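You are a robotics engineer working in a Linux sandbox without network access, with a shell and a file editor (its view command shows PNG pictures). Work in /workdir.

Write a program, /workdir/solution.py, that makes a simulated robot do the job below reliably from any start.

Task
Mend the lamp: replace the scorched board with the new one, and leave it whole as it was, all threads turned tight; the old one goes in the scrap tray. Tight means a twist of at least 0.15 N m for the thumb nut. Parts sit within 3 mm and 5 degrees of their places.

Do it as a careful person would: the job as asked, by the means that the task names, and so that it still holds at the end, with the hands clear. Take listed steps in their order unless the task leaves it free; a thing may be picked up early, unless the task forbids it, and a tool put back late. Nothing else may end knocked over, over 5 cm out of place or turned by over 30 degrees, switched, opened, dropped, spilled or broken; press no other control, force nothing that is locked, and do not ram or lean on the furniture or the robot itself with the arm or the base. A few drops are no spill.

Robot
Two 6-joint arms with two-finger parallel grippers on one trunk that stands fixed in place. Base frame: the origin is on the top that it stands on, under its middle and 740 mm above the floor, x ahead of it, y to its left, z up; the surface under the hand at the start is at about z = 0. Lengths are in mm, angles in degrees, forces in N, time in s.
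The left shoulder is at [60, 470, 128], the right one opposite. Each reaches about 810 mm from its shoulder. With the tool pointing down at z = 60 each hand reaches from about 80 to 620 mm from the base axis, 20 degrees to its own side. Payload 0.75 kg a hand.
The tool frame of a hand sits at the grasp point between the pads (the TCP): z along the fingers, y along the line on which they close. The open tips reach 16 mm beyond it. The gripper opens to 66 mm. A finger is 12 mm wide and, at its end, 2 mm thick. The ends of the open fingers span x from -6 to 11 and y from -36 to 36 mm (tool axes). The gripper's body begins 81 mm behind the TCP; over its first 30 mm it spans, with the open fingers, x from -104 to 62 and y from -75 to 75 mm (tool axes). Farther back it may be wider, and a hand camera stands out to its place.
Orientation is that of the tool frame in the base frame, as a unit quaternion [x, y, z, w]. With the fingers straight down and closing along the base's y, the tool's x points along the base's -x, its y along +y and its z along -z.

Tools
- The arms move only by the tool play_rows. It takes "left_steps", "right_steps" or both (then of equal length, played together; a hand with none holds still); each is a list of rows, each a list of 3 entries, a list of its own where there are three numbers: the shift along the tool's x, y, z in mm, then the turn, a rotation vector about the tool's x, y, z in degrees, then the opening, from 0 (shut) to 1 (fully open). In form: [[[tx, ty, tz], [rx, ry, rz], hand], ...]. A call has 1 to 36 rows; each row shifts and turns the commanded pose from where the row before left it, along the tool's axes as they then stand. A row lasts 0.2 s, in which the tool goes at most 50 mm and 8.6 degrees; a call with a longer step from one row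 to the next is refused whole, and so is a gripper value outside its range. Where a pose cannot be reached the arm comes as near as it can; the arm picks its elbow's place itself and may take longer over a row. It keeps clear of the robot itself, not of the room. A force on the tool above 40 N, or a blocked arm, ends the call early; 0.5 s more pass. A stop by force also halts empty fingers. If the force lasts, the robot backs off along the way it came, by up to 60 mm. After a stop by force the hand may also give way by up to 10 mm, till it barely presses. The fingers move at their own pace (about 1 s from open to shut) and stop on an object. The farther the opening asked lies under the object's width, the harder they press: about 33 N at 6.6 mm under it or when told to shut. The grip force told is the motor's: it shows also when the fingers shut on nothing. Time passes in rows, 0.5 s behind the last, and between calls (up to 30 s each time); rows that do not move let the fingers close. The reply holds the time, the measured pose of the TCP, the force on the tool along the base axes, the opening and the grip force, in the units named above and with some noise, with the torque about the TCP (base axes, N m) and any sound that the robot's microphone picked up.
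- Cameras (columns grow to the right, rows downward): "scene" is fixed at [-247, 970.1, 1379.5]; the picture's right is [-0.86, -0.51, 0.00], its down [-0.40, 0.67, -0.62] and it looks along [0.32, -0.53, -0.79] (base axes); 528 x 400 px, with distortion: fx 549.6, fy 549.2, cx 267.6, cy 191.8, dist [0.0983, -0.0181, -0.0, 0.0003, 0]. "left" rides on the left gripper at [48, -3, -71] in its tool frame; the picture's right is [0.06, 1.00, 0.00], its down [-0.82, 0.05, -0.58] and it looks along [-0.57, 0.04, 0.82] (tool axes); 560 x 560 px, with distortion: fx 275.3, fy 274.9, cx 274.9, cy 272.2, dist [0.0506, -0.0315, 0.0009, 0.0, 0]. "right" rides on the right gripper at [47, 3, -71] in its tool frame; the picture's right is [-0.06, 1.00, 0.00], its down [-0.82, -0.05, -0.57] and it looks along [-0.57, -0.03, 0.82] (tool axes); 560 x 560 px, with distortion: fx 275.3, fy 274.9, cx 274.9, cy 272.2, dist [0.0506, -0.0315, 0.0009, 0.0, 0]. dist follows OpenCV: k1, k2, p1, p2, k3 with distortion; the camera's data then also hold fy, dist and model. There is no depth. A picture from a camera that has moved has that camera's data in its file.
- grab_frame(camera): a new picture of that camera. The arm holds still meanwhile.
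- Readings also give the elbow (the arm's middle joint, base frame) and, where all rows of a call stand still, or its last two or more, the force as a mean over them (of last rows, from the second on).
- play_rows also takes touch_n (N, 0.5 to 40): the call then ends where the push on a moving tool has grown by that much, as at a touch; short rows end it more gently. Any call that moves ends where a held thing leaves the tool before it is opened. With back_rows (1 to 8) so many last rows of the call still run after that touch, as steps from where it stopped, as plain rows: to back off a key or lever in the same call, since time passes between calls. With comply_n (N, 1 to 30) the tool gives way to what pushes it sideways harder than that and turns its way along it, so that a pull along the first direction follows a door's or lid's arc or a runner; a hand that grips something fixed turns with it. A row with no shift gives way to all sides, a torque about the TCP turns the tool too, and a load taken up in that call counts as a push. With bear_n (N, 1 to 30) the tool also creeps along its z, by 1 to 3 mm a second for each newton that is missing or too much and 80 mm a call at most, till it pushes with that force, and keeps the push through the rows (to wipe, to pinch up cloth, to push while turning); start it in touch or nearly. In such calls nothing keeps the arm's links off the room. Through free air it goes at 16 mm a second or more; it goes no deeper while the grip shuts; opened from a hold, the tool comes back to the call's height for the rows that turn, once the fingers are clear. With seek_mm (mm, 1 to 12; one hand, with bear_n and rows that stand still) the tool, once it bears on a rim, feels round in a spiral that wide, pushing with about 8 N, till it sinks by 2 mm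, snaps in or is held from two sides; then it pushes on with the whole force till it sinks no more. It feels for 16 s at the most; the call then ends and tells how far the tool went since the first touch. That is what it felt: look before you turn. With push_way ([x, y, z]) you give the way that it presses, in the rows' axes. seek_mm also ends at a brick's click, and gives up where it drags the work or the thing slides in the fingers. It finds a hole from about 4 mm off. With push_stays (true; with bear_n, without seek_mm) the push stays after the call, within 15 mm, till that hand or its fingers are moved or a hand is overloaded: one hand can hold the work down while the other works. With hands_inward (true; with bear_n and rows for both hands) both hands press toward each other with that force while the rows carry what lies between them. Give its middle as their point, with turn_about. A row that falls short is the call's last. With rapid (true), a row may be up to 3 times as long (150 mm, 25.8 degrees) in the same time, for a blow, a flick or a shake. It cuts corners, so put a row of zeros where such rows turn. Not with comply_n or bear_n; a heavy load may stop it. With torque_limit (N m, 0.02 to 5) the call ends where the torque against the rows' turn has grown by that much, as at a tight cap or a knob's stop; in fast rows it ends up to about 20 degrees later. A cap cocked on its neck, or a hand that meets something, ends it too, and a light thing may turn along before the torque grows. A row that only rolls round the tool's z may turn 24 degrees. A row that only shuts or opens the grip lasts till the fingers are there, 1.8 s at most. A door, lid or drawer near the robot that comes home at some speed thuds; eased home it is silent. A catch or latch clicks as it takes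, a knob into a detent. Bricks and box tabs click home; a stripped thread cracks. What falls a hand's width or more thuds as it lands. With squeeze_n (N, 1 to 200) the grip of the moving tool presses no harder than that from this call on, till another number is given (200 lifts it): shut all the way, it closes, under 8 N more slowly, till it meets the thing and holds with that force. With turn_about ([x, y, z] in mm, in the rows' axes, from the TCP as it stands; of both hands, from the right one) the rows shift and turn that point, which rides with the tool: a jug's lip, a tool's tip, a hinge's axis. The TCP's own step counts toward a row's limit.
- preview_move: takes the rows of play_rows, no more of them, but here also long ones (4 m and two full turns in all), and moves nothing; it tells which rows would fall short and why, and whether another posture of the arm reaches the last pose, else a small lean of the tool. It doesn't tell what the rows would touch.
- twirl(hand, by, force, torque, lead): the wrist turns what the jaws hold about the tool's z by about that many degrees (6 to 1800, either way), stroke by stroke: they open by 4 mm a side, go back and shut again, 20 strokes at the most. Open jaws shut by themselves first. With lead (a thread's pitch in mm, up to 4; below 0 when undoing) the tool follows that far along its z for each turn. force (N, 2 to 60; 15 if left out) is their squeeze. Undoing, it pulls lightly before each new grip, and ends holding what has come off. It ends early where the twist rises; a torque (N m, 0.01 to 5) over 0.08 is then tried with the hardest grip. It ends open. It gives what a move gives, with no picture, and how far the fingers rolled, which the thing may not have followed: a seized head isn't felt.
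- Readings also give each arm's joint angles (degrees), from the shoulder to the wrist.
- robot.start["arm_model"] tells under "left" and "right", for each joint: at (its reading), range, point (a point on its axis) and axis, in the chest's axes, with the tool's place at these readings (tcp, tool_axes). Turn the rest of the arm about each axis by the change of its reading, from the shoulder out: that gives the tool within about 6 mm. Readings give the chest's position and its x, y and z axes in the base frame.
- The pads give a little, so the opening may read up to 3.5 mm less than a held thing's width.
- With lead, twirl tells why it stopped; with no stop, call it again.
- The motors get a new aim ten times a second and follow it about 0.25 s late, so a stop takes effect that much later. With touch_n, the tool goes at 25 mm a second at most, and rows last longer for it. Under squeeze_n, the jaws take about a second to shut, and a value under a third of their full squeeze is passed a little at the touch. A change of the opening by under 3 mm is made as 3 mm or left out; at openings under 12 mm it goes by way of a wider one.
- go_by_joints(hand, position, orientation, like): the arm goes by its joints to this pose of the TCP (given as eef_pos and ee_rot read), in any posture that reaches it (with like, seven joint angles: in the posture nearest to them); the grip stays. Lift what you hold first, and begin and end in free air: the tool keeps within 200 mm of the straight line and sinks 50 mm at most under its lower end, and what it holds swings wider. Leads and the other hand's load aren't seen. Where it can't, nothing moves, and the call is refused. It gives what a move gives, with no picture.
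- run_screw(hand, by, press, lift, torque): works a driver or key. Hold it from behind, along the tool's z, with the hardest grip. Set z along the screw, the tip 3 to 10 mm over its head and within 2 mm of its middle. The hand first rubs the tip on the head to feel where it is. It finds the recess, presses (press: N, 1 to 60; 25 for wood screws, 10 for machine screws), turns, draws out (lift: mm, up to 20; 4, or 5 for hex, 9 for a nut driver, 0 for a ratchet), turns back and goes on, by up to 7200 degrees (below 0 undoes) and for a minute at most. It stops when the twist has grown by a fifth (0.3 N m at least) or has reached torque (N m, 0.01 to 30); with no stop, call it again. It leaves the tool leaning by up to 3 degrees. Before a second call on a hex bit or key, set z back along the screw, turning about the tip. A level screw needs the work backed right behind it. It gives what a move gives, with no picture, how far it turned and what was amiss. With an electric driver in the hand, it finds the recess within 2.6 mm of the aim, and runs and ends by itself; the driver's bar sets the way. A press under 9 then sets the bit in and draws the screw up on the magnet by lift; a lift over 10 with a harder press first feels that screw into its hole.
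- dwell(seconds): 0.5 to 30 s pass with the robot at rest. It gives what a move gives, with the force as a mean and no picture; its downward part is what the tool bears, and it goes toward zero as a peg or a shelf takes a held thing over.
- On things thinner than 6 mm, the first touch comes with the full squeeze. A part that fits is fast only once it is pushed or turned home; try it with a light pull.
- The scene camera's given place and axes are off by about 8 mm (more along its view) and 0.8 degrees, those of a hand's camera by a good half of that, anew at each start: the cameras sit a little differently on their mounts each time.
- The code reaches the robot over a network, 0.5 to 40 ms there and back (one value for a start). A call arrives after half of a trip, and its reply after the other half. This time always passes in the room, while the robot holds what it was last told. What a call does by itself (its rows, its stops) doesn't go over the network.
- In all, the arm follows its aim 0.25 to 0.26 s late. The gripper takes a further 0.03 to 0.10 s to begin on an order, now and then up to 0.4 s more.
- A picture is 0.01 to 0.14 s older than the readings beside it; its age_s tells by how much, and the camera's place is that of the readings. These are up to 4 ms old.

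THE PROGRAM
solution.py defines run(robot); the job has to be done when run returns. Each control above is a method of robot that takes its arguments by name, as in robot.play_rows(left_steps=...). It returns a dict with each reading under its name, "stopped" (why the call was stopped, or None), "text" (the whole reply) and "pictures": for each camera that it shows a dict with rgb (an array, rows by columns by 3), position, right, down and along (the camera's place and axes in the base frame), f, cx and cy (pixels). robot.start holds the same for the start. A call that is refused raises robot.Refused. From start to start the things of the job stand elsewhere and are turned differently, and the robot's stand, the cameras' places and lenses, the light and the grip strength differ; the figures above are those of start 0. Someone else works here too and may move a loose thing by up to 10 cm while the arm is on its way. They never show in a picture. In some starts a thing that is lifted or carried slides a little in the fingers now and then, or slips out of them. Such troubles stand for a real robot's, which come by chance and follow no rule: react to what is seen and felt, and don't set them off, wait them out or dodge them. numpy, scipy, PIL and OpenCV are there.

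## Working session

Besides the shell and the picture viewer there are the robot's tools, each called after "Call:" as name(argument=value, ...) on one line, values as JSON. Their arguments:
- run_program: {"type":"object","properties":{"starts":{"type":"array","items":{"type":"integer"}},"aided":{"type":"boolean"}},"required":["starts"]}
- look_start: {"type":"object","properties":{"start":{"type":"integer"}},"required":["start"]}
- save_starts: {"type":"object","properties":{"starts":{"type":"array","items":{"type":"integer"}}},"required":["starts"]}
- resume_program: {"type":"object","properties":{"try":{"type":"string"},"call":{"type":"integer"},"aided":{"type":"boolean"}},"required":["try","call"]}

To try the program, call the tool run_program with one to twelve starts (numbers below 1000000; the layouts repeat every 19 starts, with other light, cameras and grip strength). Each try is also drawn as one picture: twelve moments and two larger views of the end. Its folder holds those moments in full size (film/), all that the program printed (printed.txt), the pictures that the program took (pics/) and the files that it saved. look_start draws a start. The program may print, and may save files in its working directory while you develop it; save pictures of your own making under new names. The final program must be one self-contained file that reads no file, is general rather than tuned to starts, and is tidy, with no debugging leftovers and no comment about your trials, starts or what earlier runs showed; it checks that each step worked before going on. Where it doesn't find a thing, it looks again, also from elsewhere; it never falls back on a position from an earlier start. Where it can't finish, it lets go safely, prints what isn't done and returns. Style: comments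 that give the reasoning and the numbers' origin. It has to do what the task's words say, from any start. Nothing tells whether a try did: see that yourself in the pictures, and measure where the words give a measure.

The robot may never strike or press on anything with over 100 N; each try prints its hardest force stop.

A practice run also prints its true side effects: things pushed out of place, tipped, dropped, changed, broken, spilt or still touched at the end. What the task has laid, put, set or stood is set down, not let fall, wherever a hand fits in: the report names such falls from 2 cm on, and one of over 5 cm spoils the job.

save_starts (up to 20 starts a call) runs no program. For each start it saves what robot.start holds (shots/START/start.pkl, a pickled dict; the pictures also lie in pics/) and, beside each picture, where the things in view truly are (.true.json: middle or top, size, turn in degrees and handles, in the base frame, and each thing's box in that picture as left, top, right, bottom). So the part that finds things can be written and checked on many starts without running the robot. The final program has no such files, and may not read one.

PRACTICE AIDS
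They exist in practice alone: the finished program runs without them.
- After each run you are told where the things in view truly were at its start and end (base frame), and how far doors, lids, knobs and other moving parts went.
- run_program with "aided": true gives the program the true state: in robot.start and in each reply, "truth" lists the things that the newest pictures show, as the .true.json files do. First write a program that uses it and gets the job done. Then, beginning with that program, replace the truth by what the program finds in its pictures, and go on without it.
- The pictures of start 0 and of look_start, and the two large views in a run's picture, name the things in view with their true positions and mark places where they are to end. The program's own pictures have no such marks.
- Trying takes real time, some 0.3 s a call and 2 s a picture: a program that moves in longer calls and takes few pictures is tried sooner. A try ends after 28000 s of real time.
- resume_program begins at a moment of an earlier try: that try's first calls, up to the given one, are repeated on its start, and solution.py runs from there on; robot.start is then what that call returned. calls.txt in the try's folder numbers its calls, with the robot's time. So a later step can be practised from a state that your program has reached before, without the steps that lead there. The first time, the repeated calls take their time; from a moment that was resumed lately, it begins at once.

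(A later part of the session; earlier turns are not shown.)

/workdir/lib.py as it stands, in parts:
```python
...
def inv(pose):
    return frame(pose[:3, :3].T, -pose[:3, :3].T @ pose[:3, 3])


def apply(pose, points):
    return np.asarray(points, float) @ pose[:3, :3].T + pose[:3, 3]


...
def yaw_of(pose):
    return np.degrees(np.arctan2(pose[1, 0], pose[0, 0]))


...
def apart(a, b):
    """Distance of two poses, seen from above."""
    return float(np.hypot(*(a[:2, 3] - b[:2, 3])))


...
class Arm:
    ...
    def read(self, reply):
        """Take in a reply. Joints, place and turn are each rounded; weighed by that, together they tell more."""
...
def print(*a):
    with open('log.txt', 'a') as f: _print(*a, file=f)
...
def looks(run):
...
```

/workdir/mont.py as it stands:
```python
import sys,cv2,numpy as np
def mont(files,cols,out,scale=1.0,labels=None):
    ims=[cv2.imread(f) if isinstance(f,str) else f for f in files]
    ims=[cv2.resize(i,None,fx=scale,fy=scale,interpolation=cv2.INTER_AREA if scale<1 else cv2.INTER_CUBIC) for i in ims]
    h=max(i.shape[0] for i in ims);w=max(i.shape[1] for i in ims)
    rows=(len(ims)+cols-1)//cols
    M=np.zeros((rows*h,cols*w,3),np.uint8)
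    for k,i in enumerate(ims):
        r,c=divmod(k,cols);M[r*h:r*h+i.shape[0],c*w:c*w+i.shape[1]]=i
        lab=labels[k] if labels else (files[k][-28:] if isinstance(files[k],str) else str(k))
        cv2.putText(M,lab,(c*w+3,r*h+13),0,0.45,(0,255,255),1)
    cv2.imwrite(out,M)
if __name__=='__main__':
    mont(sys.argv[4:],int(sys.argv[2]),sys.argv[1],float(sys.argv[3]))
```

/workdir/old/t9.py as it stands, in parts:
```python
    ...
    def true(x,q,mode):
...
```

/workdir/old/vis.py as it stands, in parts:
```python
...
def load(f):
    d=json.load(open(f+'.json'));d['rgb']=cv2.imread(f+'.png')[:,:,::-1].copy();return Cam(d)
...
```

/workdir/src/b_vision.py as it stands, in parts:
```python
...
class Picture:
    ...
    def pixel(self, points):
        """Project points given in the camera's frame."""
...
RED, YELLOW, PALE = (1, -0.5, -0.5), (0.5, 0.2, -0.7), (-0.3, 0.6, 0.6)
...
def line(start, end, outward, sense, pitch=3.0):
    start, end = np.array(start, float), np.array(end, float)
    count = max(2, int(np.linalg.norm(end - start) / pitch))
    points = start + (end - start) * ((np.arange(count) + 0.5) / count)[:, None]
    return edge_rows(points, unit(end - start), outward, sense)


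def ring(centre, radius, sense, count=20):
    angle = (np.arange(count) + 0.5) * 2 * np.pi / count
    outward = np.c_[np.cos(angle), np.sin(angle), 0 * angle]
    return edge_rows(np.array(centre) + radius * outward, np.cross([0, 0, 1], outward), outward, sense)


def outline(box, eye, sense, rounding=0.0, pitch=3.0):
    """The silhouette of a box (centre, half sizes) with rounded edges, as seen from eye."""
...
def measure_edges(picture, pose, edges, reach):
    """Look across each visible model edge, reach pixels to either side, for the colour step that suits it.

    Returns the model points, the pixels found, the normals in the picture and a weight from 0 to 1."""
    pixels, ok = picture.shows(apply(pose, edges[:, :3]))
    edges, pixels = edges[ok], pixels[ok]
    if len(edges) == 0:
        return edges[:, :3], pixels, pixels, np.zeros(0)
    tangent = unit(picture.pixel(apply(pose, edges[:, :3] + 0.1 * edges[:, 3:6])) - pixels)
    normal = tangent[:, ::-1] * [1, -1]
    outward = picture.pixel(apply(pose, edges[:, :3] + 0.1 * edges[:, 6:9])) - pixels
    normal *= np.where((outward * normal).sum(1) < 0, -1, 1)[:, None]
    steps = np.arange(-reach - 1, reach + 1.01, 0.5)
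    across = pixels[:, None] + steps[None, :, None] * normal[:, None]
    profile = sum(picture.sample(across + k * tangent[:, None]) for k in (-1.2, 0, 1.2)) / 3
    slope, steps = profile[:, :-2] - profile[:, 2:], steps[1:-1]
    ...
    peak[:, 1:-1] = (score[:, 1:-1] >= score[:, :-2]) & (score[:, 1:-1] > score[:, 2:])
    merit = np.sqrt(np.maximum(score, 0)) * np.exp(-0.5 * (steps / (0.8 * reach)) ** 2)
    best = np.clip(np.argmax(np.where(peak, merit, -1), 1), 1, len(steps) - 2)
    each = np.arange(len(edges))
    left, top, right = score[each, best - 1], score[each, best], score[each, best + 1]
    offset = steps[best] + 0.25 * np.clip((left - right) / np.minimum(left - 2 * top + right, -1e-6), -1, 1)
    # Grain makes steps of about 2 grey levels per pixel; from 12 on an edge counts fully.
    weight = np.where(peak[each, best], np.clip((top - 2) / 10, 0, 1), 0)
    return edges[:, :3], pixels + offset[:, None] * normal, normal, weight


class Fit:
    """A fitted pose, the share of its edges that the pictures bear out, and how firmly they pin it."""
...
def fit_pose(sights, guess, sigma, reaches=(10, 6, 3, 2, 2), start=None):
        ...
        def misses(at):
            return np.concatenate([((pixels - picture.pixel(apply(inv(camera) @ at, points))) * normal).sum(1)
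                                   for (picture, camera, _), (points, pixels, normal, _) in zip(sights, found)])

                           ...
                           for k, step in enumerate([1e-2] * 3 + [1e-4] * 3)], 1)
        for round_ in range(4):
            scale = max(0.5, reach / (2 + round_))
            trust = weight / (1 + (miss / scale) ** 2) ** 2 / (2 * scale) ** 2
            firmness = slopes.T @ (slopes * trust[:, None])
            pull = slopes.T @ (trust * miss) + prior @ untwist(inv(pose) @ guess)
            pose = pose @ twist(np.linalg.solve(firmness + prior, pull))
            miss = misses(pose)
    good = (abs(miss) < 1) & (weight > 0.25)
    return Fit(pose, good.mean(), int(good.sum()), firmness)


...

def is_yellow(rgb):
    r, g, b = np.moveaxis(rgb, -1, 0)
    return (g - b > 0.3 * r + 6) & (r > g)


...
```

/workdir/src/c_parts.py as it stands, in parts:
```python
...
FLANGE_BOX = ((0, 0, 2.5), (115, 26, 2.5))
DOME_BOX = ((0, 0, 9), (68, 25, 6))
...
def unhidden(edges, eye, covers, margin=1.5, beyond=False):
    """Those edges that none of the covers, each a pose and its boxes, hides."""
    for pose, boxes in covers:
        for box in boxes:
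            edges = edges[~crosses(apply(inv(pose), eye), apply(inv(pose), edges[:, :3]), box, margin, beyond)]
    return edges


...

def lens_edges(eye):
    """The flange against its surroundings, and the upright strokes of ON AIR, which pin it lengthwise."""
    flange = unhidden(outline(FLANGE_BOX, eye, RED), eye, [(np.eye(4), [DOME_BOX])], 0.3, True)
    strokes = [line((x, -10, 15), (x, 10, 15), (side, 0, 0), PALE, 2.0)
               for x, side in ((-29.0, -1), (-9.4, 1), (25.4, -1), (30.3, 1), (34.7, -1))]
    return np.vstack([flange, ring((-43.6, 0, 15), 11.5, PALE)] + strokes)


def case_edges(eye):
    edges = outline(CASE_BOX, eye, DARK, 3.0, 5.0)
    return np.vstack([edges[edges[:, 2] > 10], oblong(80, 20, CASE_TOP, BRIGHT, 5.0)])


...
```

```bash
cd /workdir; cat src/d_arm.py
```

```text
# ---------------------------------------------------------------- the arms

OPEN = 66.0
REAL_JOINTS = [0, 1, 3, 4, 5, 6]  # the third of the seven angles is always 0
JOINT_SETS = [np.array(chosen) for chosen in itertools.product((False, True), repeat=6)][1:]


class Arm:
    """One arm. Poses given to it are true poses; it keeps track of how they differ from its readings."""

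    def __init__(self, robot, side):
        self.robot, self.side = robot, side
        model = robot.start["arm_model"][side]
        chest = np.array([0, 0, robot.start["chest position"][2]])
        self.zero = np.array(model["at"])[REAL_JOINTS]
        self.pivots = np.array(model["point"])[REAL_JOINTS] + chest
        self.axes = unit(np.array(model["axis"])[REAL_JOINTS])
        self.range = np.array(model["range"])[REAL_JOINTS]
        self.tool = frame(Rotation.from_matrix(np.array(model["tool_axes"]).T).as_matrix(), model["tcp"] + chest)
        self.shoulder = self.pivots[1]
        self.offsets = np.zeros(6)  # true joint angles less those read
        self.trim = np.zeros(6)  # what the commands have lately lacked
        self.read(robot.start)
        self.command = self.joints.copy()  # what the motors were last told
        self.aim = self.joints.copy()  # where that was meant to bring the joints
        self.opening = 1.0
        self.mount = inv(self.forward(self.joints)) @ Picture(robot.start["pictures"][side]).pose

    def forward(self, joints, with_slopes=False):
        pose, pivots, axes = np.eye(4), [], []
        for pivot, axis, angle in zip(self.pivots, self.axes, np.radians(joints - self.zero)):
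            pivots.append(apply(pose, pivot))
            axes.append(pose[:3, :3] @ axis)
            rotation = turn(axis * angle)
            pose = pose @ frame(rotation, pivot - rotation @ pivot)
        pose = pose @ self.tool
        if not with_slopes:
            return pose
        return pose, np.vstack([np.cross(axes, pose[:3, 3] - pivots).T, np.transpose(axes)]) * np.pi / 180

    def inverse(self, pose, joints):
        """Joint angles for a pose, starting from joints; a degree counts like 3.5 mm, as at the wrist."""
        weights = np.array([1, 1, 1, 200, 200, 200.0])
        for _ in range(60):
            now, slopes = self.forward(joints, True)
            slopes = slopes * weights[:, None]
            step = np.linalg.solve(slopes.T @ slopes + 0.003 * np.eye(6), slopes.T @ (weights * gap(pose, now)))
            joints = joints + step * min(1.0, 15 / max(abs(step).max(), 1e-9))
            if abs(step).max() < 3e-3:
                break
        return joints

    def read(self, reply):
        """Take in a reply. Joints, place and turn are each rounded; weighed by that, together they tell more."""
        self.reply = reply
        told = frame(Rotation.from_quat(reply[self.side + "_ee_rot"]).as_matrix(), reply[self.side + "_eef_pos"])
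        joints = np.array(reply[self.side + "_joint angles"], float)[REAL_JOINTS]
        pose, slopes = self.forward(joints, True)
        weights = 1 / np.r_[[0.1] * 3, [np.radians(0.05)] * 3]
        slopes = slopes * weights[:, None]
        self.joints = joints + np.linalg.solve(slopes.T @ slopes + np.eye(6) / 0.035 ** 2,
                                               slopes.T @ (weights * gap(told, pose)))
        self.width = reply[self.side + "_grip_width"]

    @property
    def pose(self):
        return self.forward(self.joints + self.offsets)

    @property
    def aimed(self):
        return self.forward(self.aim + self.offsets)

    def out(self, pose):
        """How far pose lies from the shoulder, seen from above."""
        return float(np.hypot(*(pose[:2, 3] - self.shoulder[:2])))

    def solve(self, pose):
        """The readings at which the tool is truly at pose, with the elbow up and the wrist unflipped."""
        out = pose[:2, 3] - self.shoulder[:2]
        waist = np.degrees(np.arctan2(out[1], out[0])) * self.axes[0, 2]
        seed = np.array([waist, 5.0, 90.0, 0.0, 85.0, 0.0])
        seed[5] = np.degrees(rotvec(self.forward(seed)[:3, :3].T @ pose[:3, :3]) @ (self.tool[:3, :3].T @ self.axes[5]))
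        joints = self.inverse(pose, seed) - self.offsets
        joints[5] = wrap(joints[5])
        return joints

    def order(self, joints, ways=0.0):
        """The command that holds the joints at these angles or, with ways of +-1, just moves them there.

        Shoulder and elbow sag, and each joint only follows once the command leads it by its friction.
        Both were measured by stepping the joints up and down at reaches of 280 to 530 mm."""
        out = self.out(self.forward(joints))
        sag = np.array([0, (out - 95) / 335, 0.45, 0, 0, 0])
        friction = np.array([0.13, out / 590, 0.43, 0.1, 0.2, 0.14])
        return joints - sag + self.trim + ways * friction

    def anchor(self):
        """Rows build on the commanded pose, which no reading tells; naming a pose outright makes it known."""
        self.trim, self.aim = np.zeros(6), self.joints.copy()
        self.command = self.order(self.joints)
        pose = self.forward(self.command)
        self.read(self.robot.go_by_joints(hand=self.side, position=pose[:3, 3].tolist(),
                                          orientation=Rotation.from_matrix(pose[:3, :3]).as_quat().tolist(),
                                          like=np.insert(self.command, 2, 0).tolist()))

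    def play(self, commands, **options):
        """Send commands for the joints, one to a row. False if the call was stopped."""
        rows, waiting = [], list(commands)
        while waiting:
            step = untwist(inv(self.forward(self.command)) @ self.forward(waiting[0]))
            slide, swing = step[:3], np.degrees(step[3:])
            only_rolls = np.array_equal(waiting[0][:5], self.command[:5])
            if np.linalg.norm(slide) > 48 or np.linalg.norm(swing) > (23.5 if only_rolls else 8.4):
                waiting.insert(0, (self.command + waiting[0]) / 2)
                continue
            rows.append([slide.tolist(), swing.tolist(), float(self.opening)])
            self.command = waiting.pop(0)
        for first in range(0, len(rows), 36):
            self.read(self.robot.play_rows(**{self.side + "_steps": rows[first:first + 36]}, **options))
            if self.reply["stopped"]:
                self.command, self.aim = self.joints.copy(), self.joints.copy()
                return False
        return True

    def follow(self, path, rest=0, **options):
        """Lead the joints along a list of angles, then rest for some rows."""
        ways = np.clip(np.diff([self.aim] + list(path), axis=0) / 0.02, -1, 1)
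        commands = [self.order(joints, way) for joints, way in zip(path, ways)]
        self.aim = path[-1].copy()
        return self.play(commands + commands[-1:] * rest, **options)

    def move(self, pose, stride=30.0, rest=0, **options):
        """Go to pose in a straight line, easing in and out, at up to stride mm (a quarter of that in degrees) a row."""
        start, end = self.aim, self.solve(pose)
        ends = [self.forward(joints) for joints in (start, end)]
        length = max(np.linalg.norm(gap(*ends)[:3]), 4.0 * abs(end - start).max(), 4.0 * np.degrees(np.linalg.norm(gap(*ends)[3:])))
        count = int(np.ceil(length / stride)) + 1
        speed = np.minimum(1.0, np.minimum(np.arange(count) + 1.0, count - np.arange(count)) / 2)
        path = []
        for share in np.cumsum(speed) / speed.sum():
            joints = start + share * (end - start)
            place = ends[0][:3, 3] + share * (ends[1][:3, 3] - ends[0][:3, 3])
            path.append(self.inverse(frame(self.forward(joints)[:3, :3], place), joints))
        return self.follow(path, rest, **options)

    def roll(self, to, rest=0, step=23.0, **options):
        """Turn the last joint alone to a reading."""
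        path = np.tile(self.aim, (max(1, int(np.ceil(abs(to - self.aim[5]) / step))), 1))
        path[:, 5] = np.linspace(self.aim[5], to, len(path) + 1)[1:]
        commands = np.tile(self.order(self.aim), (len(path), 1))
        commands[:, 5] = path[:, 5]
        self.aim = path[-1]
        return self.play(list(commands) + [commands[-1]] * rest, **options)

    def relax(self):
        """Aim at where the joints are, so that they do not creep on."""
        self.aim = self.joints.copy()
        return self.play([self.order(self.aim)])

    def grip(self, width, rest=1, **options):
        self.opening = float(np.clip(width / OPEN, 0, 1))
        return self.follow([self.aim], rest, **options)

    def settle(self, pose, within=0.5, height=1.5, lever=100.0, tries=10):
        """Bring the tool to pose by the readings: within so many mm across and in height.

        A turn about the vertical counts by how it moves a point at lever. A joint that is moved lands
        with a scatter of 0.08 degrees, so each try moves only those joints that promise the least miss."""
        weights = np.array([1, 1, within / height, 60, 60, lever])
        for attempt in range(tries + 1):
            now, slopes = self.forward(self.joints + self.offsets, True)
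            miss, slopes = weights * gap(pose, now), slopes * weights[:, None]
            if np.linalg.norm(miss) < within or attempt == tries:
                break
            plans = []
            for chosen in JOINT_SETS:
                step = np.zeros(6)
                step[chosen] = np.linalg.lstsq(slopes[:, chosen], miss, rcond=None)[0]
                plans.append((np.sum((miss - slopes @ step) ** 2) + np.sum((0.08 * slopes[:, chosen]) ** 2), step))
            step = min(plans, key=lambda plan: plan[0])[1]
            shares = np.linspace(0, 1, 2 + int(np.linalg.norm(miss / weights) / 3))[1:]
            self.aim = self.joints + step
            commands = [self.order(self.joints + share * step, np.sign(step)) for share in shares]
            if not self.play(commands + commands[-1:]):
                return False
            self.trim += 0.5 * np.clip(self.aim - self.joints, -0.4, 0.4)
        self.aim = self.joints.copy()
        return np.linalg.norm(miss) < 2 * within

    def look(self):
        picture = Picture(self.robot.grab_frame(camera=self.side)["pictures"][self.side])
        picture.joints, picture.width, picture.hand = self.joints.copy(), self.width, self.pose
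        picture.pose = picture.hand @ self.mount
        picture.hidden = finger_mask(picture, self.mount, self.width)
        return picture

    def find_mount(self):
        """Find where the camera sits on the hand, from the fingers at two openings."""
        pictures = []
        for width in (24.0, OPEN):
            self.grip(width, 2)
            pictures.append(self.look())
            pictures[-1].hidden[:] = 0
        sights = [(p, self.mount, lambda eye, w=p.width: finger_edges(w)) for p in pictures]
        view = self.mount[:3, 2]
        fits = [fit_pose(sights, np.eye(4), (15, 15, 15, 0.5, 0.5, 0.5), (24, 16, 10, 6, 3, 2, 2), shift(*(view * depth)))
                for depth in (-12, 0, 12)]
        best = max(fits, key=lambda fit: fit.count)
        if best.share < 0.7:
            return False
        self.mount = inv(best.pose) @ self.mount
        self.mount_firmness = best.firmness
        return True
```

```bash
cd /workdir; cat dev.py x3.py build.py
```

```text
# ======================= practice harness (never in the final program)
import pickle, os, time
np.set_printoptions(precision=2, suppress=True, linewidth=200)
_print = print
def print(*a):
    with open('log.txt', 'a') as f: _print(*a, file=f)
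if __name__ == 'lib': print = _print
D = np.array([1, 1, 1, 57.3, 57.3, 57.3])
_n = [0]
def overlay(picture, seen, edges, k=2):
    im = cv2.resize(picture.rgb[:, :, ::-1], None, fx=k, fy=k, interpolation=cv2.INTER_CUBIC)
    pts, px, nrm, w = measure_edges(picture, seen, edges(inv(seen)[:3, 3]), 2)
    if len(pts):
        u = picture.pixel(apply(seen, pts)); g = (abs(((px - u) * nrm).sum(1)) < 1) & (w > .25)
        for a, b in zip(u, g):
            cv2.circle(im, tuple(int(v) for v in np.round(((a + .5) * k - .5) * 8)), 9, (0, 255, 0) if b else (255, 0, 255), -1, cv2.LINE_AA, 3)
    return im
class Spy:
    def __init__(s, robot):
        s._r = robot; s.start = robot.start; s.Refused = robot.Refused; s.n = 0; s.truth = robot.start.get('truth'); s.t = 0
    def __getattr__(s, name):
        f = getattr(s._r, name)
        def g(**kw):
            r = f(**kw); s.n += 1; s.t = r.get('time', s.t)
            if r.get('truth'): s.truth = r['truth']
            if r.get('stopped') or name not in ('play_rows', 'grab_frame', 'dwell', 'go_by_joints'):
                print('  [call %d %s t=%.0f]' % (s.n, name, s.t), {k: v for k, v in kw.items() if 'steps' not in k}, ' / '.join(l for l in r['text'].split('\n') if not l.startswith(('left_', 'right_', 'chest', 'time', 'left joints', 'right joints'))))
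            for l in r['text'].split('\n'):
                if 'sound' in l or 'heard' in l: print('  [call %d]' % s.n, l)
            return r
        return g
def truth(robot, *names):
    for t in robot.truth or []:
        if 'centre' in t and any(n in t['name'] for n in names): print('   truth', t['name'], t['centre'], t['yaw'], t['tilt'], t['size'] if 'scorch' in t['name'] else '')
def checkpoint(robot, name, state):
    class P(pickle.Pickler):
        def persistent_id(s, o):
            if o is robot: return 'robot'
            if isinstance(o, type) or type(o).__name__ == 'function':
                if globals().get(getattr(o, '__name__', '')) is o and getattr(o, '__module__', None) == Arm.__module__: return 'g:' + o.__name__
            return None
    with open('ck_%s.pkl' % name, 'wb') as f: P(f).dump((robot.n, state))
    print('CHECKPOINT', name, 'call', robot.n, 't', robot.t)
def restore(robot, path):
    class U(pickle.Unpickler):
        def persistent_load(s, i): return robot if i == 'robot' else globals()[i[2:]]
    robot.n, state = U(open(path, 'rb')).load()
    return state

if __name__ != 'lib':
    _look = Arm.look
    def look(self):
        p = _look(self)
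        with open('looks.pkl', 'ab') as f: pickle.dump((self.robot.n, self.side, p.pose, p.hand, p.width, p.joints, self.robot.truth), f)
        return p
    Arm.look = look
def looks(run):
    import json, glob
    out = []
    with open(run + '/looks.pkl', 'rb') as f:
        while True:
            try: out.append(pickle.load(f))
            except EOFError: break
    files = sorted(glob.glob(run + '/pics/*.png'), key=lambda n: int(os.path.basename(n).split('_')[0]))
    files = [n for n in files if not n.endswith('scene.png')][-len(out):]
    res = []
    for n, (k, side, pose, hand, width, joints, tr) in zip(files, out):
        d = json.load(open(n[:-3] + 'json')); d['rgb'] = cv2.imread(n)[:, :, ::-1].copy()
        p = Picture(d); p.pose, p.hand, p.width, p.joints, p.truth, p.n, p.file = pose, hand, width, joints, tr, k, n
        p.hidden = finger_mask(p, inv(hand) @ pose, width); res.append(p)
    return res
def seelamp(L,lamp,edges=lamp_edges):
    p=L.look()
    f=fit_pose([(p,p.pose,edges)],lamp,(5,5,1,.3,.3,2))
    print('  lamp',round(f.share,2),f.count,untwist(inv(lamp)@f.pose)*D)
    return levelled(f.pose,0) if f.share>.6 else lamp
def rel(L,dz,stride=8,rest=1,**kw):
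    return L.move(shift(z=dz)@L.aimed,stride,rest,**kw)
def park(L,place,z,w):
    L.move(place@shift(z=z+80)@DOWN)
    L.move(place@shift(z=z+8)@DOWN,stride=15)
    L.move(place@shift(z=z-2)@DOWN,stride=3,rest=1);print('   down',L.pose[:3,3])
    L.grip(w);L.look();rel(L,70,15);L.look()
def unscrew(L,lamp,x):
    L.grip(66)
    nut=lamp@shift(x,0,55)
    L.move(nut@flat(0,0,65,70)@DOWN);L.anchor()
    goal=nut@flat(0,0,65,45)@DOWN
    L.move(goal,10,1)
    lamp=seelamp(L,lamp,whole_lamp_edges);nut=lamp@shift(x,0,55)
    L.grip(34)
    goal=nut@flat(0,0,65,19)@DOWN
    L.move(goal,stride=8,rest=1);L.settle(goal,.8,1.5,20,4)
    for i in range(8):
        L.roll(-160);L.grip(0);L.roll(160)
        print(i,L.width,gap(goal,L.pose)[:3])
        if i<7:
            L.opening=32/66
            g=lamp@shift(x,0,55+.89*(i+1)+19)@DOWN
            q=L.solve(g);q[5]=L.aim[5];L.follow([q],1)
    rel(L,12,4);print('lift',gap(goal,L.pose)[:3]);lamp=seelamp(L,lamp);truth(L.robot,'nut','case')
    rel(L,30)
    return lamp
def run(robot):
    robot=Spy(robot)
    L,R=Arm(robot,'left'),Arm(robot,'right');L.anchor();R.anchor()
    t=[x for x in robot.start['truth'] if x['name']=='lamp case'][0]
    lamp=flat(*t['centre'][:2],t['yaw'])
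    R.move(flat(250,-370,20,220)@DOWN)
    L.move(flat(250,330,-30,250)@DOWN@spin('y',25))
    L.find_mount()
    pics=[]
    for x,y,z,yaw in((-20,30,220,90),(-50,0,180,0),(30,20,170,100),(-90,-10,150,-15),(-60,20,160,60)):
        L.move(lamp@flat(x,y,yaw,z)@DOWN,rest=1)
        p=L.look()
        g,sc=find_slab(p,is_red,(230,52),lamp@shift(z=58),60,np.arange(-12,13,2))
        f=fit_pose([(p,p.pose,whole_lamp_edges)],g@shift(z=-58),(10,10,10,4,4,4),(16,10,6,3,2,2))
        if f.share>.75:pics.append((p,f))
    L.offsets,L.mount,lamp=calibrate(L,lamp,pics)
    checkpoint(robot,'cal',(L,R,lamp))
    lamp=unscrew(L,lamp,-103);park(L,lamp@flat(-100,-90,60),19,34)
    lamp=unscrew(L,lamp,103);park(L,lamp@flat(-50,-90,60),19,34)
    L.grip(66)
    goal=lamp@flat(0,0,0,120)@DOWN
    L.move(goal,rest=1);L.anchor();lamp=seelamp(L,lamp)
    checkpoint(robot,'nutsoff',(L,R,lamp))
    goal=lamp@flat(0,0,0,69)@DOWN
    L.move(goal,stride=10);L.settle(goal,.8,1.0);L.look()
    L.grip(0);print('lens',L.width);L.look()
    for i in range(3):
        rel(L,7,3);L.look();truth(robot,'lens','case','refl')
    rel(L,30);L.look()
    park(L,flat(400,400,-90),19,66)
    for x,y,z,yaw in((-20,30,220,90),(-50,0,180,0),(30,0,130,0),(90,0,110,90)):
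        L.move(lamp@flat(x,y,yaw,z)@DOWN,rest=1);L.look()
    truth(robot,'lens','case','refl','board')
    goal=lamp@flat(0,0,0,100)@DOWN;L.move(goal)
    goal=lamp@flat(0,0,0,52)@DOWN
    L.move(goal,stride=10);L.settle(goal,.8,1.0);L.look()
    checkpoint(robot,'atrefl',(L,R,lamp))
    L.grip(0);print('refl',L.width);L.look()
    for i in range(4):
        rel(L,10,3);L.look();truth(robot,'lens','case','refl')
    rel(L,30);L.look()
    park(L,flat(305,440,-90),20,66)
    for x,y,z,yaw in((-20,30,220,90),(-50,0,180,0),(30,0,130,0),(90,0,110,90),(50,0,80,90),(0,0,80,0)):
        L.move(lamp@flat(x,y,yaw,z)@DOWN,rest=1);L.look()
    truth(robot,'lens','case','refl','board')
    checkpoint(robot,'open',(L,R,lamp))
    print(robot.truth)
import sys,glob
s=''.join(open(f).read() for f in sorted(glob.glob('/workdir/src/*.py')))
open('/workdir/lib.py','w').write(s+open('/workdir/dev.py').read())
if len(sys.argv)>1: s+=open('/workdir/dev.py').read()+'\n'+''.join(open(a).read() for a in sys.argv[1:])
open('/workdir/solution.py','w').write(s)
compile(s,'solution.py','exec')
```

View /workdir/start0/pics/000_scene.png

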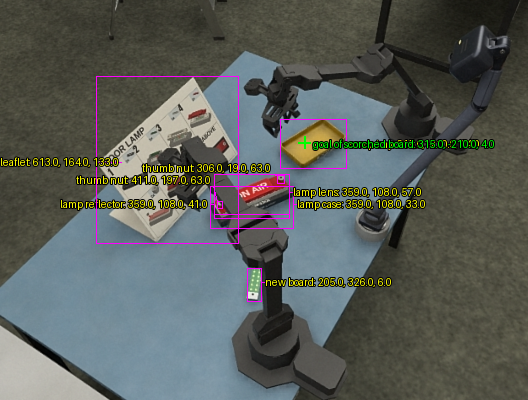

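```bash
cd /workdir; cat t1.py; python3 - <<'E'
import pickle,json,glob
for s in range(19):
    d=json.load(open(glob.glob(f'shots/{s}/pics/*scene*.true.json')[0]))
    t=d if isinstance(d,list) else d.get('things',d)
    o=[]
    for x in t:
        c=x.get('centre') or x.get('middle') or x.get('top')
        if any(k in x['name'] for k in ('case','new','tray','leaf')): o.append('%s(%d,%d,%d)'%(x['name'].split()[-1] if 'new' not in x['name'] else 'new',c[0],c[1],x.get('yaw',0)))
        elif not any(k in x['name'] for k in ('nut','lens','refl','scor')): o.append(x['name'])
    print(s,' '.join(o))
print(t)
E
```

```text
import json,pickle,numpy as np
for s in range(19):
    t=json.load(open(f'shots/{s}/pics/000_scene.true.json'))
    st=pickle.load(open(f'shots/{s}/start.pkl','rb'))
    print(s,'L',st['left_eef_pos'],'R',st['right_eef_pos'], 'scene',st['pictures']['scene']['position'], st['chest position'] if 'chest position' in st else '')
    for x in t['things']:
        if 'centre' in x and x['name'] not in('lamp reflector',): print('    ',x['name'],x['centre'],x['size'],x['yaw'])
st=pickle.load(open(f'shots/0/start.pkl','rb'))
for k,v in st.items():
    if k!='pictures': print(k,repr(v))
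for k,v in st['pictures']['left'].items():
    print(k, v if k!='rgb' else v.shape)
0 case(359,108,-120) new(205,326,113) tray(315,-210,-109) tray(315,-210,-109) leaflet(613,164,-91)
1 case(364,79,-80) new(89,235,179) tray(335,-208,-144) tray(335,-208,-144) leaflet(576,-14,-89)
2 case(428,71,-92) new(265,222,-128) tray(213,-181,77) tray(213,-181,77) leaflet(651,-200,-88)
3 case(247,159,-164) new(346,307,-42) tray(289,-184,-81) tray(289,-184,-81) leaflet(598,179,-100)
4 case(337,148,-78) new(204,23,75) tray(289,-267,-82) leaflet(565,26,-94) tray(289,-267,-82)
5 case(372,190,-97) new(78,339,-169) tray(182,116,99) tray(182,116,99)
6 case(416,74,-95) new(174,229,160) tray(218,-213,63) tray(218,-213,63) leaflet(669,-6,-86)
7 case(430,-37,-125) new(252,128,103) tray(407,-322,-58) tray(407,-322,-58) leaflet(670,-21,-94)
8 case(211,46,-110) new(235,281,-27) tray(327,-257,-59) tray(327,-257,-59) leaflet(592,41,-101)
9 case(333,29,-156) new(221,384,-88) tray(174,-203,-56) tray(174,-203,-56) leaflet(625,181,-89)
10 case(242,99,-107) new(403,206,-120) tray(243,-225,-124) tray(243,-225,-124) leaflet(608,11,-101)
11 case(263,96,-77) new(302,404,119) tray(257,-199,-116) tray(257,-199,-116) leaflet(634,210,-101)
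12 case(339,129,-112) new(223,398,123) tray(245,-191,-82) tray(245,-191,-82) leaflet(571,111,-84)
13 case(311,41,-68) new(298,317,-124) tray(235,-251,-128) tray(235,-251,-128) leaflet(620,-18,-73)
14 case(188,87,-93) new(302,322,145) tray(211,-201,-70) tray(211,-201,-70) leaflet(504,151,-90)
15 case(310,136,-119) new(294,376,120) tray(250,-208,-110) tray(250,-208,-110) leaflet(583,94,-77)
16 case(245,94,-86) new(273,347,63) tray(252,-185,-27) tray(252,-185,-27) leaflet(599,27,-95)
17 case(301,63,-84) new(215,341,103) tray(282,-221,-111) leaflet(551,177,-88) tray(282,-221,-111)
18 case(276,182,-93) new(400,254,-71) tray(288,-112,-108) tray(288,-112,-108)
[{'name': 'lamp case', 'centre': [276.0, 182.0, 33.0], 'size': [250.0, 80.0, 65.0], 'yaw': -93.0, 'tilt': 0, 'foot_top_z': [0.0, 65.0], 'box': [150, 211, 263, 308]}, {'name': 'new board', 'centre': [400.0, 254.0, 6.0], 'size': [140.0, 30.0, 12.0], 'yaw': -71.0, 'tilt': 0, 'foot_top_z': [0.0, 12.0], 'box': [125, 213, 175, 271]}, {'name': 'lamp reflector', 'centre': [276.0, 182.0, 41.0], 'size': [230.0, 52.0, 18.0], 'yaw': -93.0, 'tilt': 0, 'foot_top_z': [32.0, 50.0], 'box': [162, 229, 256, 297]}, {'name': 'lamp lens', 'centre': [276.0, 182.0, 57.0], 'size': [230.0, 52.0, 15.0], 'yaw': -93.0, 'tilt': 0, 'foot_top_z': [50.0, 65.0], 'box': [154, 213, 256, 294]}, {'name': 'thumb nut', 'centre': [281.0, 285.0, 63.0], 'size': [22.0, 22.0, 16.0], 'yaw': -93.0, 'tilt': 0, 'foot_top_z': [55.0, 71.0], 'box': [158, 273, 171, 285]}, {'name': 'thumb nut', 'centre': [272.0, 79.0, 63.0], 'size': [22.0, 22.0, 16.0], 'yaw': -93.0, 'tilt': 0, 'foot_top_z': [55.0, 71.0], 'box': [239, 215, 249, 227]}, {'name': 'scrap tray', 'top': [288.0, -112.0, 4.0], 'size': [190.0, 110.0], 'yaw': -108.0}, {'name': 'scrap tray', 'centre': [288.0, -112.0, 14.0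], 'size': [200.0, 120.0, 28.0], 'yaw': -108.0, 'tilt': 0, 'foot_top_z': [0.0, 28.0], 'box': [253, 147, 344, 213]}]
```

Call:
save_starts(starts=[100,101,102,103,104,105,106,107,108,109,110,111,112,113,114,115,116,117,118,119])

```text
shots/100: start.pkl, pics/000_scene.true.json, pics/000_right.true.json, pics/000_left.true.json
shots/101: start.pkl, pics/000_scene.true.json, pics/000_right.true.json, pics/000_left.true.json
shots/102: start.pkl, pics/000_scene.true.json, pics/000_right.true.json, pics/000_left.true.json
shots/103: start.pkl, pics/000_scene.true.json, pics/000_right.true.json, pics/000_left.true.json
shots/104: start.pkl, pics/000_scene.true.json, pics/000_right.true.json, pics/000_left.true.json
shots/105: start.pkl, pics/000_scene.true.json, pics/000_right.true.json, pics/000_left.true.json
shots/106: start.pkl, pics/000_scene.true.json, pics/000_right.true.json, pics/000_left.true.json
shots/107: start.pkl, pics/000_scene.true.json, pics/000_right.true.json, pics/000_left.true.json
shots/108: start.pkl, pics/000_scene.true.json, pics/000_right.true.json, pics/000_left.true.json
shots/109: start.pkl, pics/000_scene.true.json, pics/000_right.true.json, pics/000_left.true.json
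shots/110: start.pkl, pics/000_scene.true.json, pics/000_right.true.json, pics/000_left.true.json
shots/111: start.pkl, pics/000_scene.true.json, pics/000_right.true.json, pics/000_left.true.json
shots/112: start.pkl, pics/000_scene.true.json, pics/000_right.true.json, pics/000_left.true.json
shots/113: start.pkl, pics/000_scene.true.json, pics/000_right.true.json, pics/000_left.true.json
shots/114: start.pkl, pics/000_scene.true.json, pics/000_right.true.json, pics/000_left.true.json
shots/115: start.pkl, pics/000_scene.true.json, pics/000_right.true.json, pics/000_left.true.json
shots/116: start.pkl, pics/000_scene.true.json, pics/000_right.true.json, pics/000_left.true.json
shots/117: start.pkl, pics/000_scene.true.json, pics/000_right.true.json, pics/000_left.true.json
shots/118: start.pkl, pics/000_scene.true.json, pics/000_right.true.json, pics/000_left.true.json
shots/119: start.pkl, pics/000_scene.true.json, pics/000_right.true.json, pics/000_left.true.json
```

```bash
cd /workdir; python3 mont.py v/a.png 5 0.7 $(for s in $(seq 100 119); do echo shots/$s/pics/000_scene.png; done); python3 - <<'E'
import pickle,json,glob
for s in range(100,120):
    t=json.load(open(f'shots/{s}/pics/000_scene.true.json'))['things']
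    o=[]
    for x in t:
        c=x.get('centre')
        if c and any(k in x['name'] for k in ('case','new','tray','leaf')): o.append('%s(%d,%d,%d)'%(x['name'].split()[-1] if 'new' not in x['name'] else 'new',c[0],c[1],x.get('yaw',0)))
    st=pickle.load(open(f'shots/{s}/start.pkl','rb'))
    print(s,s%19,' '.join(o),st['pictures']['scene']['position'])
E
```

```text
100 5 case(372,190,-97) new(78,339,-169) tray(182,116,99) [-218.4 -657.2  734.8]
101 6 case(416,74,-95) new(174,229,160) tray(218,-213,63) leaflet(669,-6,-86) [-273.9  423.3  599.6]
102 7 case(430,-37,-125) new(252,128,103) tray(407,-322,-58) leaflet(670,-21,-94) [  86.8 -786.   584.5]
103 8 case(211,46,-110) new(235,281,-27) tray(327,-257,-59) leaflet(592,41,-101) [-269.  -556.7  641.1]
104 9 case(333,29,-156) new(221,384,-88) tray(174,-203,-56) leaflet(625,181,-89) [-535.  -856.6  383.2]
105 10 case(242,99,-107) new(403,206,-120) tray(243,-225,-124) leaflet(608,11,-101) [190.7 670.1 607.3]
106 11 case(263,96,-77) new(302,404,119) tray(257,-199,-116) leaflet(634,209,-101) [-142.9 -449.   739.2]
107 12 case(339,129,-112) new(223,398,123) tray(245,-191,-82) leaflet(571,111,-84) [ -45.9 -474.3  780. ]
108 13 case(311,41,-68) new(298,317,-124) tray(235,-251,-128) leaflet(620,-18,-73) [-184.5  339.7  866.9]
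109 14 case(188,87,-93) new(302,322,145) tray(211,-201,-70) leaflet(504,151,-90) [-523.2 -858.9  576.9]
110 15 case(310,136,-119) new(294,376,120) tray(250,-208,-110) leaflet(583,94,-77) [ 120.7 -522.3  807.8]
111 16 case(245,94,-86) new(273,347,63) tray(252,-185,-27) leaflet(599,27,-95) [ -15.9 -367.9  858.8]
112 17 case(301,63,-84) new(215,341,103) tray(282,-221,-111) leaflet(551,177,-88) [ 43.  295.2 993.4]
113 18 case(276,182,-93) new(400,254,-71) tray(288,-112,-108) [ -36.1 -631.2  791.8]
114 0 case(359,108,-120) new(205,326,113) tray(315,-210,-109) leaflet(613,164,-91) [-562.2 -809.3 1250.5]
115 1 case(364,79,-80) new(89,235,179) tray(335,-208,-144) leaflet(576,-14,-89) [-494.   687.   782.2]
116 2 case(428,71,-92) new(265,222,-128) tray(213,-181,77) leaflet(651,-200,-88) [ -91.  -417.1  918.3]
117 3 case(246,160,-164) new(346,307,-42) tray(289,-184,-81) leaflet(598,179,-100) [-290.9 -586.9 1214.5]
118 4 case(337,148,-78) new(204,23,75) leaflet(565,26,-94) tray(289,-267,-82) [-24.  501.2 849.9]
119 5 case(372,190,-97) new(78,339,-169) [-136.8  553.7  885. ]
```

View /workdir/v/a.png

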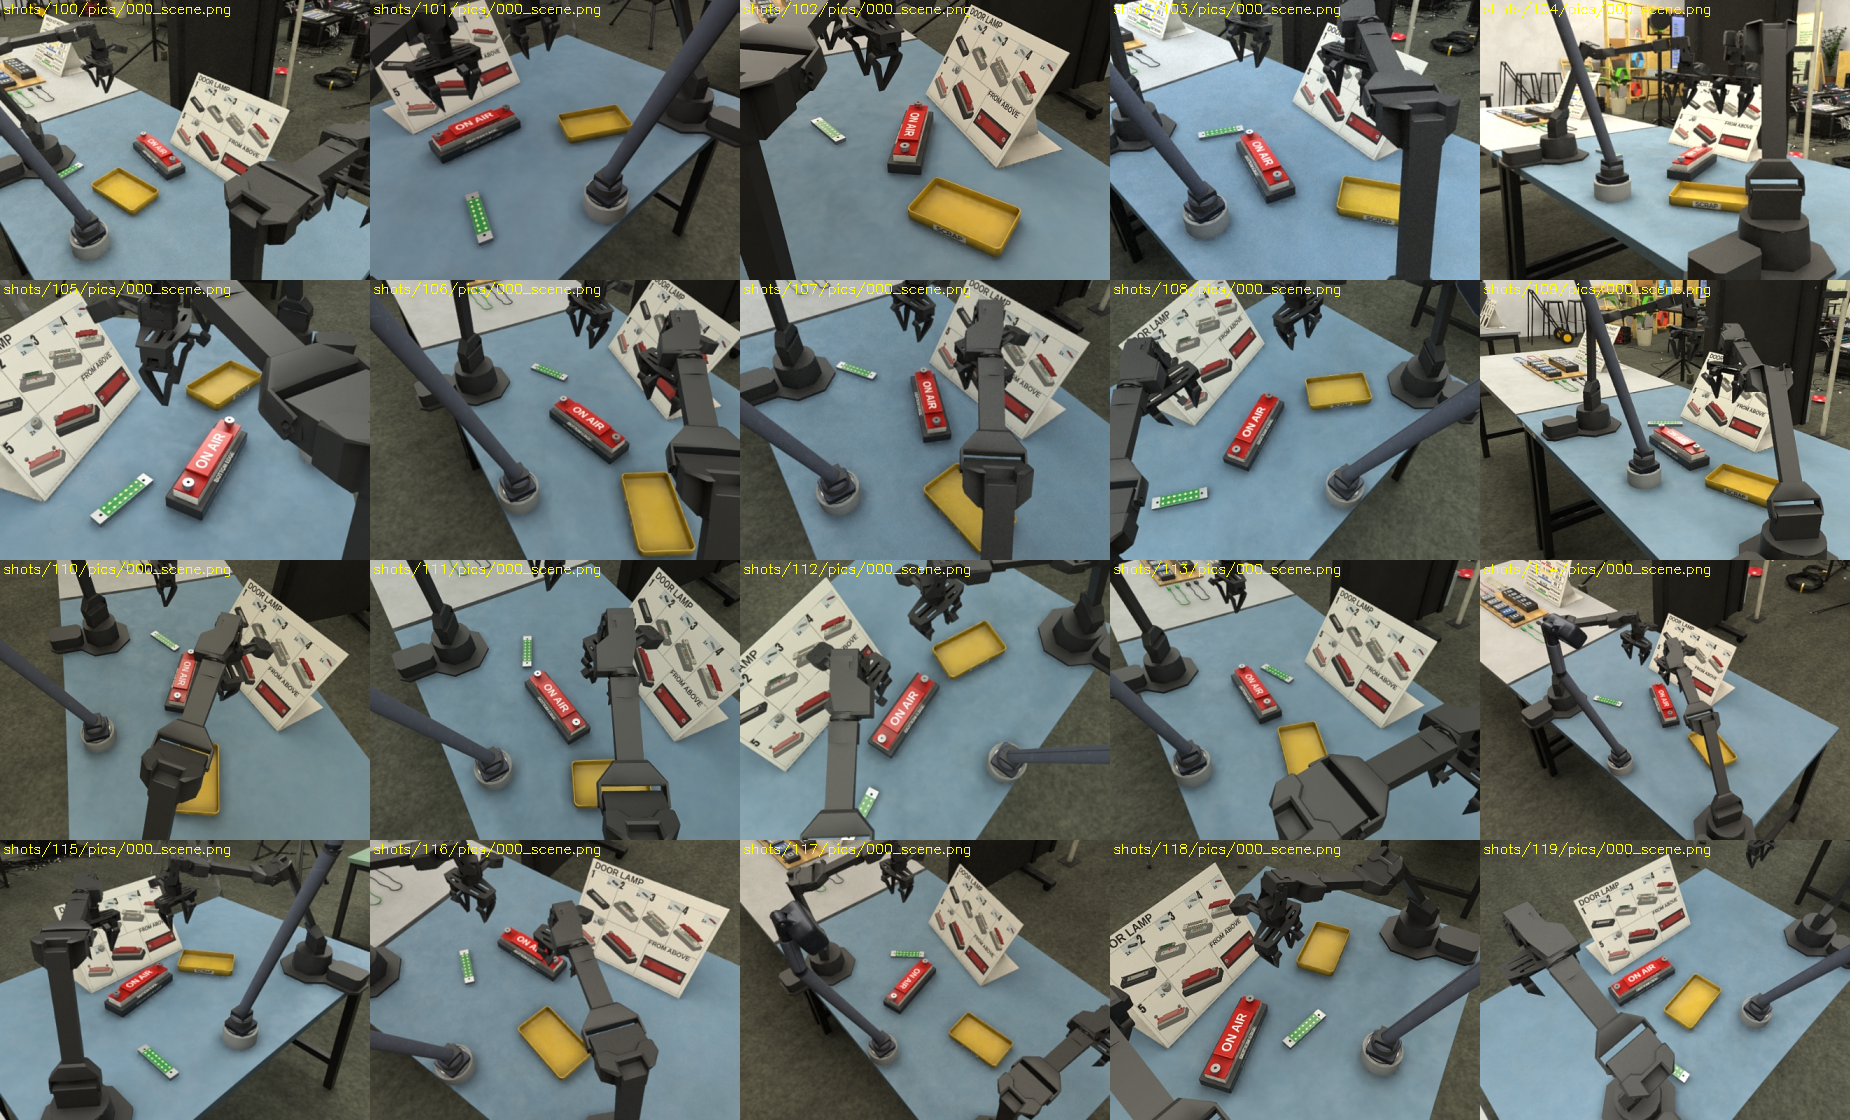

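```bash
cd /workdir
python3 - <<'E'
import re
p='src/b_vision.py'; s=open(p).read()
s=s.replace("Returns the model points, the pixels found","Returns those edges, the pixels found")
s=s.replace("return edges[:, :3], pixels, pixels, np.zeros(0)","return edges, pixels, pixels, np.zeros(0)")
s=s.replace("return edges[:, :3], pixels + offset[:, None] * normal, normal, weight","return edges, pixels + offset[:, None] * normal, normal, weight")
s=s.replace("""picture.pixel(apply(inv(camera) @ at, points))) * normal).sum(1)
                                   for (picture, camera, _), (points, pixels, normal, _) in zip(sights, found)])""",
"""picture.pixel(apply(inv(camera) @ at, rows[:, :3]))) * normal).sum(1)
                                   for (picture, camera, _), (rows, pixels, normal, _) in zip(sights, found)])""")
s=s.replace("""    good = (abs(miss) < 1) & (weight > 0.25)
    return Fit(pose, good.mean(), int(good.sum()), firmness)
""","""    # A long part still matches most of its edges when it is off lengthwise, so x and y are judged apart.
    good = (abs(miss) < 1) & (weight > 0.25)
    bearing = 1 - np.vstack([f[0] for f in found])[:, 3:5] ** 2
    return Fit(pose, float((good @ bearing / (bearing.sum(0) + 1)).min()), int(good.sum()), firmness)
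""")
s=s.replace('''def is_yellow(rgb):''','''def is_table(rgb):
    r, g, b = np.moveaxis(rgb, -1, 0)
    return (b - r > 0.14 * b + 2) & (g - r > 0.3 * (b - r))


def is_other(rgb):
    return ~is_table(rgb)


def is_yellow(rgb):''')
open(p,'w').write(s)
p='src/c_parts.py'; s=open(p).read()
a=s.index('def lens_edges'); b=s.index('def case_edges')
s=s[:a]+'''def lens_edges(eye):
    """Flange and dome against their surroundings, and the upright strokes of ON AIR, which tell its ends apart."""
    flange = unhidden(outline(FLANGE_BOX, eye, RED), eye, [(np.eye(4), [DOME_BOX])], 0.0, True)
    dome = outline(DOME_BOX, eye, RED, 2.0)
    dome = unhidden(dome[dome[:, 2] > 8], eye, [(np.eye(4), [FLANGE_BOX])], 0.3, True)
    strokes = [line((x, -10, 15), (x, 10, 15), (side, 0, 0), PALE, 2.0)
               for x, side in ((-29.0, -1), (-9.9, 1), (25.7, -1), (30.4, 1), (34.7, -1))]
    return np.vstack([flange, dome, ring((-43.75, 0, 15), 11.5, PALE)] + strokes)


'''+s[b:]
open(p,'w').write(s)
p='dev.py'; s=open(p).read()
s=s.replace("u = picture.pixel(apply(seen, pts));","u = picture.pixel(apply(seen, pts[:, :3]));")
open(p,'w').write(s)
E
python3 build.py; python3 - <<'E'
from lib import *
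import pickle
P=looks('runs/012_start0')
for i,p in enumerate(P): print(i,p.n,p.file[-16:],p.hand[:3,3].round(),round(yaw_of(p.hand)),p.width)
E
cat runs/012_start0/printed.txt | tail -30; ls runs/012_start0
```

```text
0 6 ics/007_left.png [252. 330. 249.] 150 23.8
1 8 ics/009_left.png [252. 330. 249.] 150 66.0
2 10 ics/012_left.png [394. 111. 220.] 150 66.0
3 12 ics/014_left.png [384. 152. 180.] 60 66.0
4 14 ics/017_left.png [361.  72. 169.] 160 66.0
5 16 ics/019_left.png [395. 191. 149.] 45 66.0
6 18 ics/022_left.png [406. 150. 160.] 120 66.0
7 23 ics/027_left.png [408. 193. 101.] 124 66.0
8 58 ics/075_left.png [409. 192.  92.] -57 19.1
9 64 ics/082_left.png [330. 236.  19.] 120 34.0
10 66 ics/085_left.png [330. 237.  86.] 119 34.0
11 71 ics/090_left.png [303.  16.  99.] 125 66.0
12 107 ics/134_left.png [303.  16.  93.] -80 19.1
13 113 ics/141_left.png [304. 194.  19.] 120 34.0
14 115 ics/144_left.png [304. 194.  87.] 119 34.0
15 119 ics/148_left.png [356. 106. 121.] 59 66.0
16 121 ics/150_left.png [356. 105.  69.] 59 66.0
17 123 ics/152_left.png [356. 105.  69.] 59 51.2
18 125 ics/154_left.png [356. 105.  75.] 59 51.2
19 127 ics/156_left.png [356. 105.  81.] 59 51.2
20 129 ics/159_left.png [356. 105.  88.] 59 51.2
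21 131 ics/161_left.png [356. 105. 118.] 59 51.2
22 136 ics/166_left.png [400. 401.  18.] 90 66.0
23 138 ics/168_left.png [400. 400.  87.] 90 66.0
24 140 ics/171_left.png [393. 107. 219.] 149 66.0
25 142 ics/173_left.png [382. 148. 180.] 60 66.0
26 144 ics/175_left.png [339.  79. 130.] 60 66.0
27 146 ics/177_left.png [310.  27. 111.] 149 66.0
28 150 ics/182_left.png [356. 105.  52.] 59 66.0
29 152 ics/184_left.png [356. 106.  52.] 59 51.2
30 154 ics/186_left.png [356. 105.  61.] 59 51.2
31 156 ics/188_left.png [356. 106.  71.] 59 51.2
32 158 ics/190_left.png [356. 105.  82.] 59 51.2
33 160 ics/192_left.png [356. 105.  92.] 59 51.2
34 162 ics/194_left.png [356. 106. 122.] 59 51.2
35 167 ics/200_left.png [307. 441.  20.] 90 66.0
36 169 ics/202_left.png [306. 441.  89.] 90 66.0
37 171 ics/204_left.png [391. 108. 221.] 149 66.0
38 173 ics/206_left.png [382. 148. 181.] 59 66.0
39 175 ics/209_left.png [340.  80. 130.] 59 66.0
40 177 ics/211_left.png [310.  29. 111.] 149 66.0
41 179 ics/213_left.png [331.  63.  81.] 150 66.0
42 181 ics/215_left.png [356. 106.  81.] 59 66.0
calls.txt
ck_atrefl.pkl
ck_cal.pkl
ck_nutsoff.pkl
ck_open.pkl
film
film.png
log.txt
looks.pkl
pics
printed.txt
solution.py
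```

```bash
cd /workdir; python3 - <<'E'
from lib import *
from mont import mont
P=looks('runs/012_start0')
mont([P[i].file for i in (7,10,14,15,40,42)],3,'v/a.png',1.0)
E
```

```text
(no output)
```

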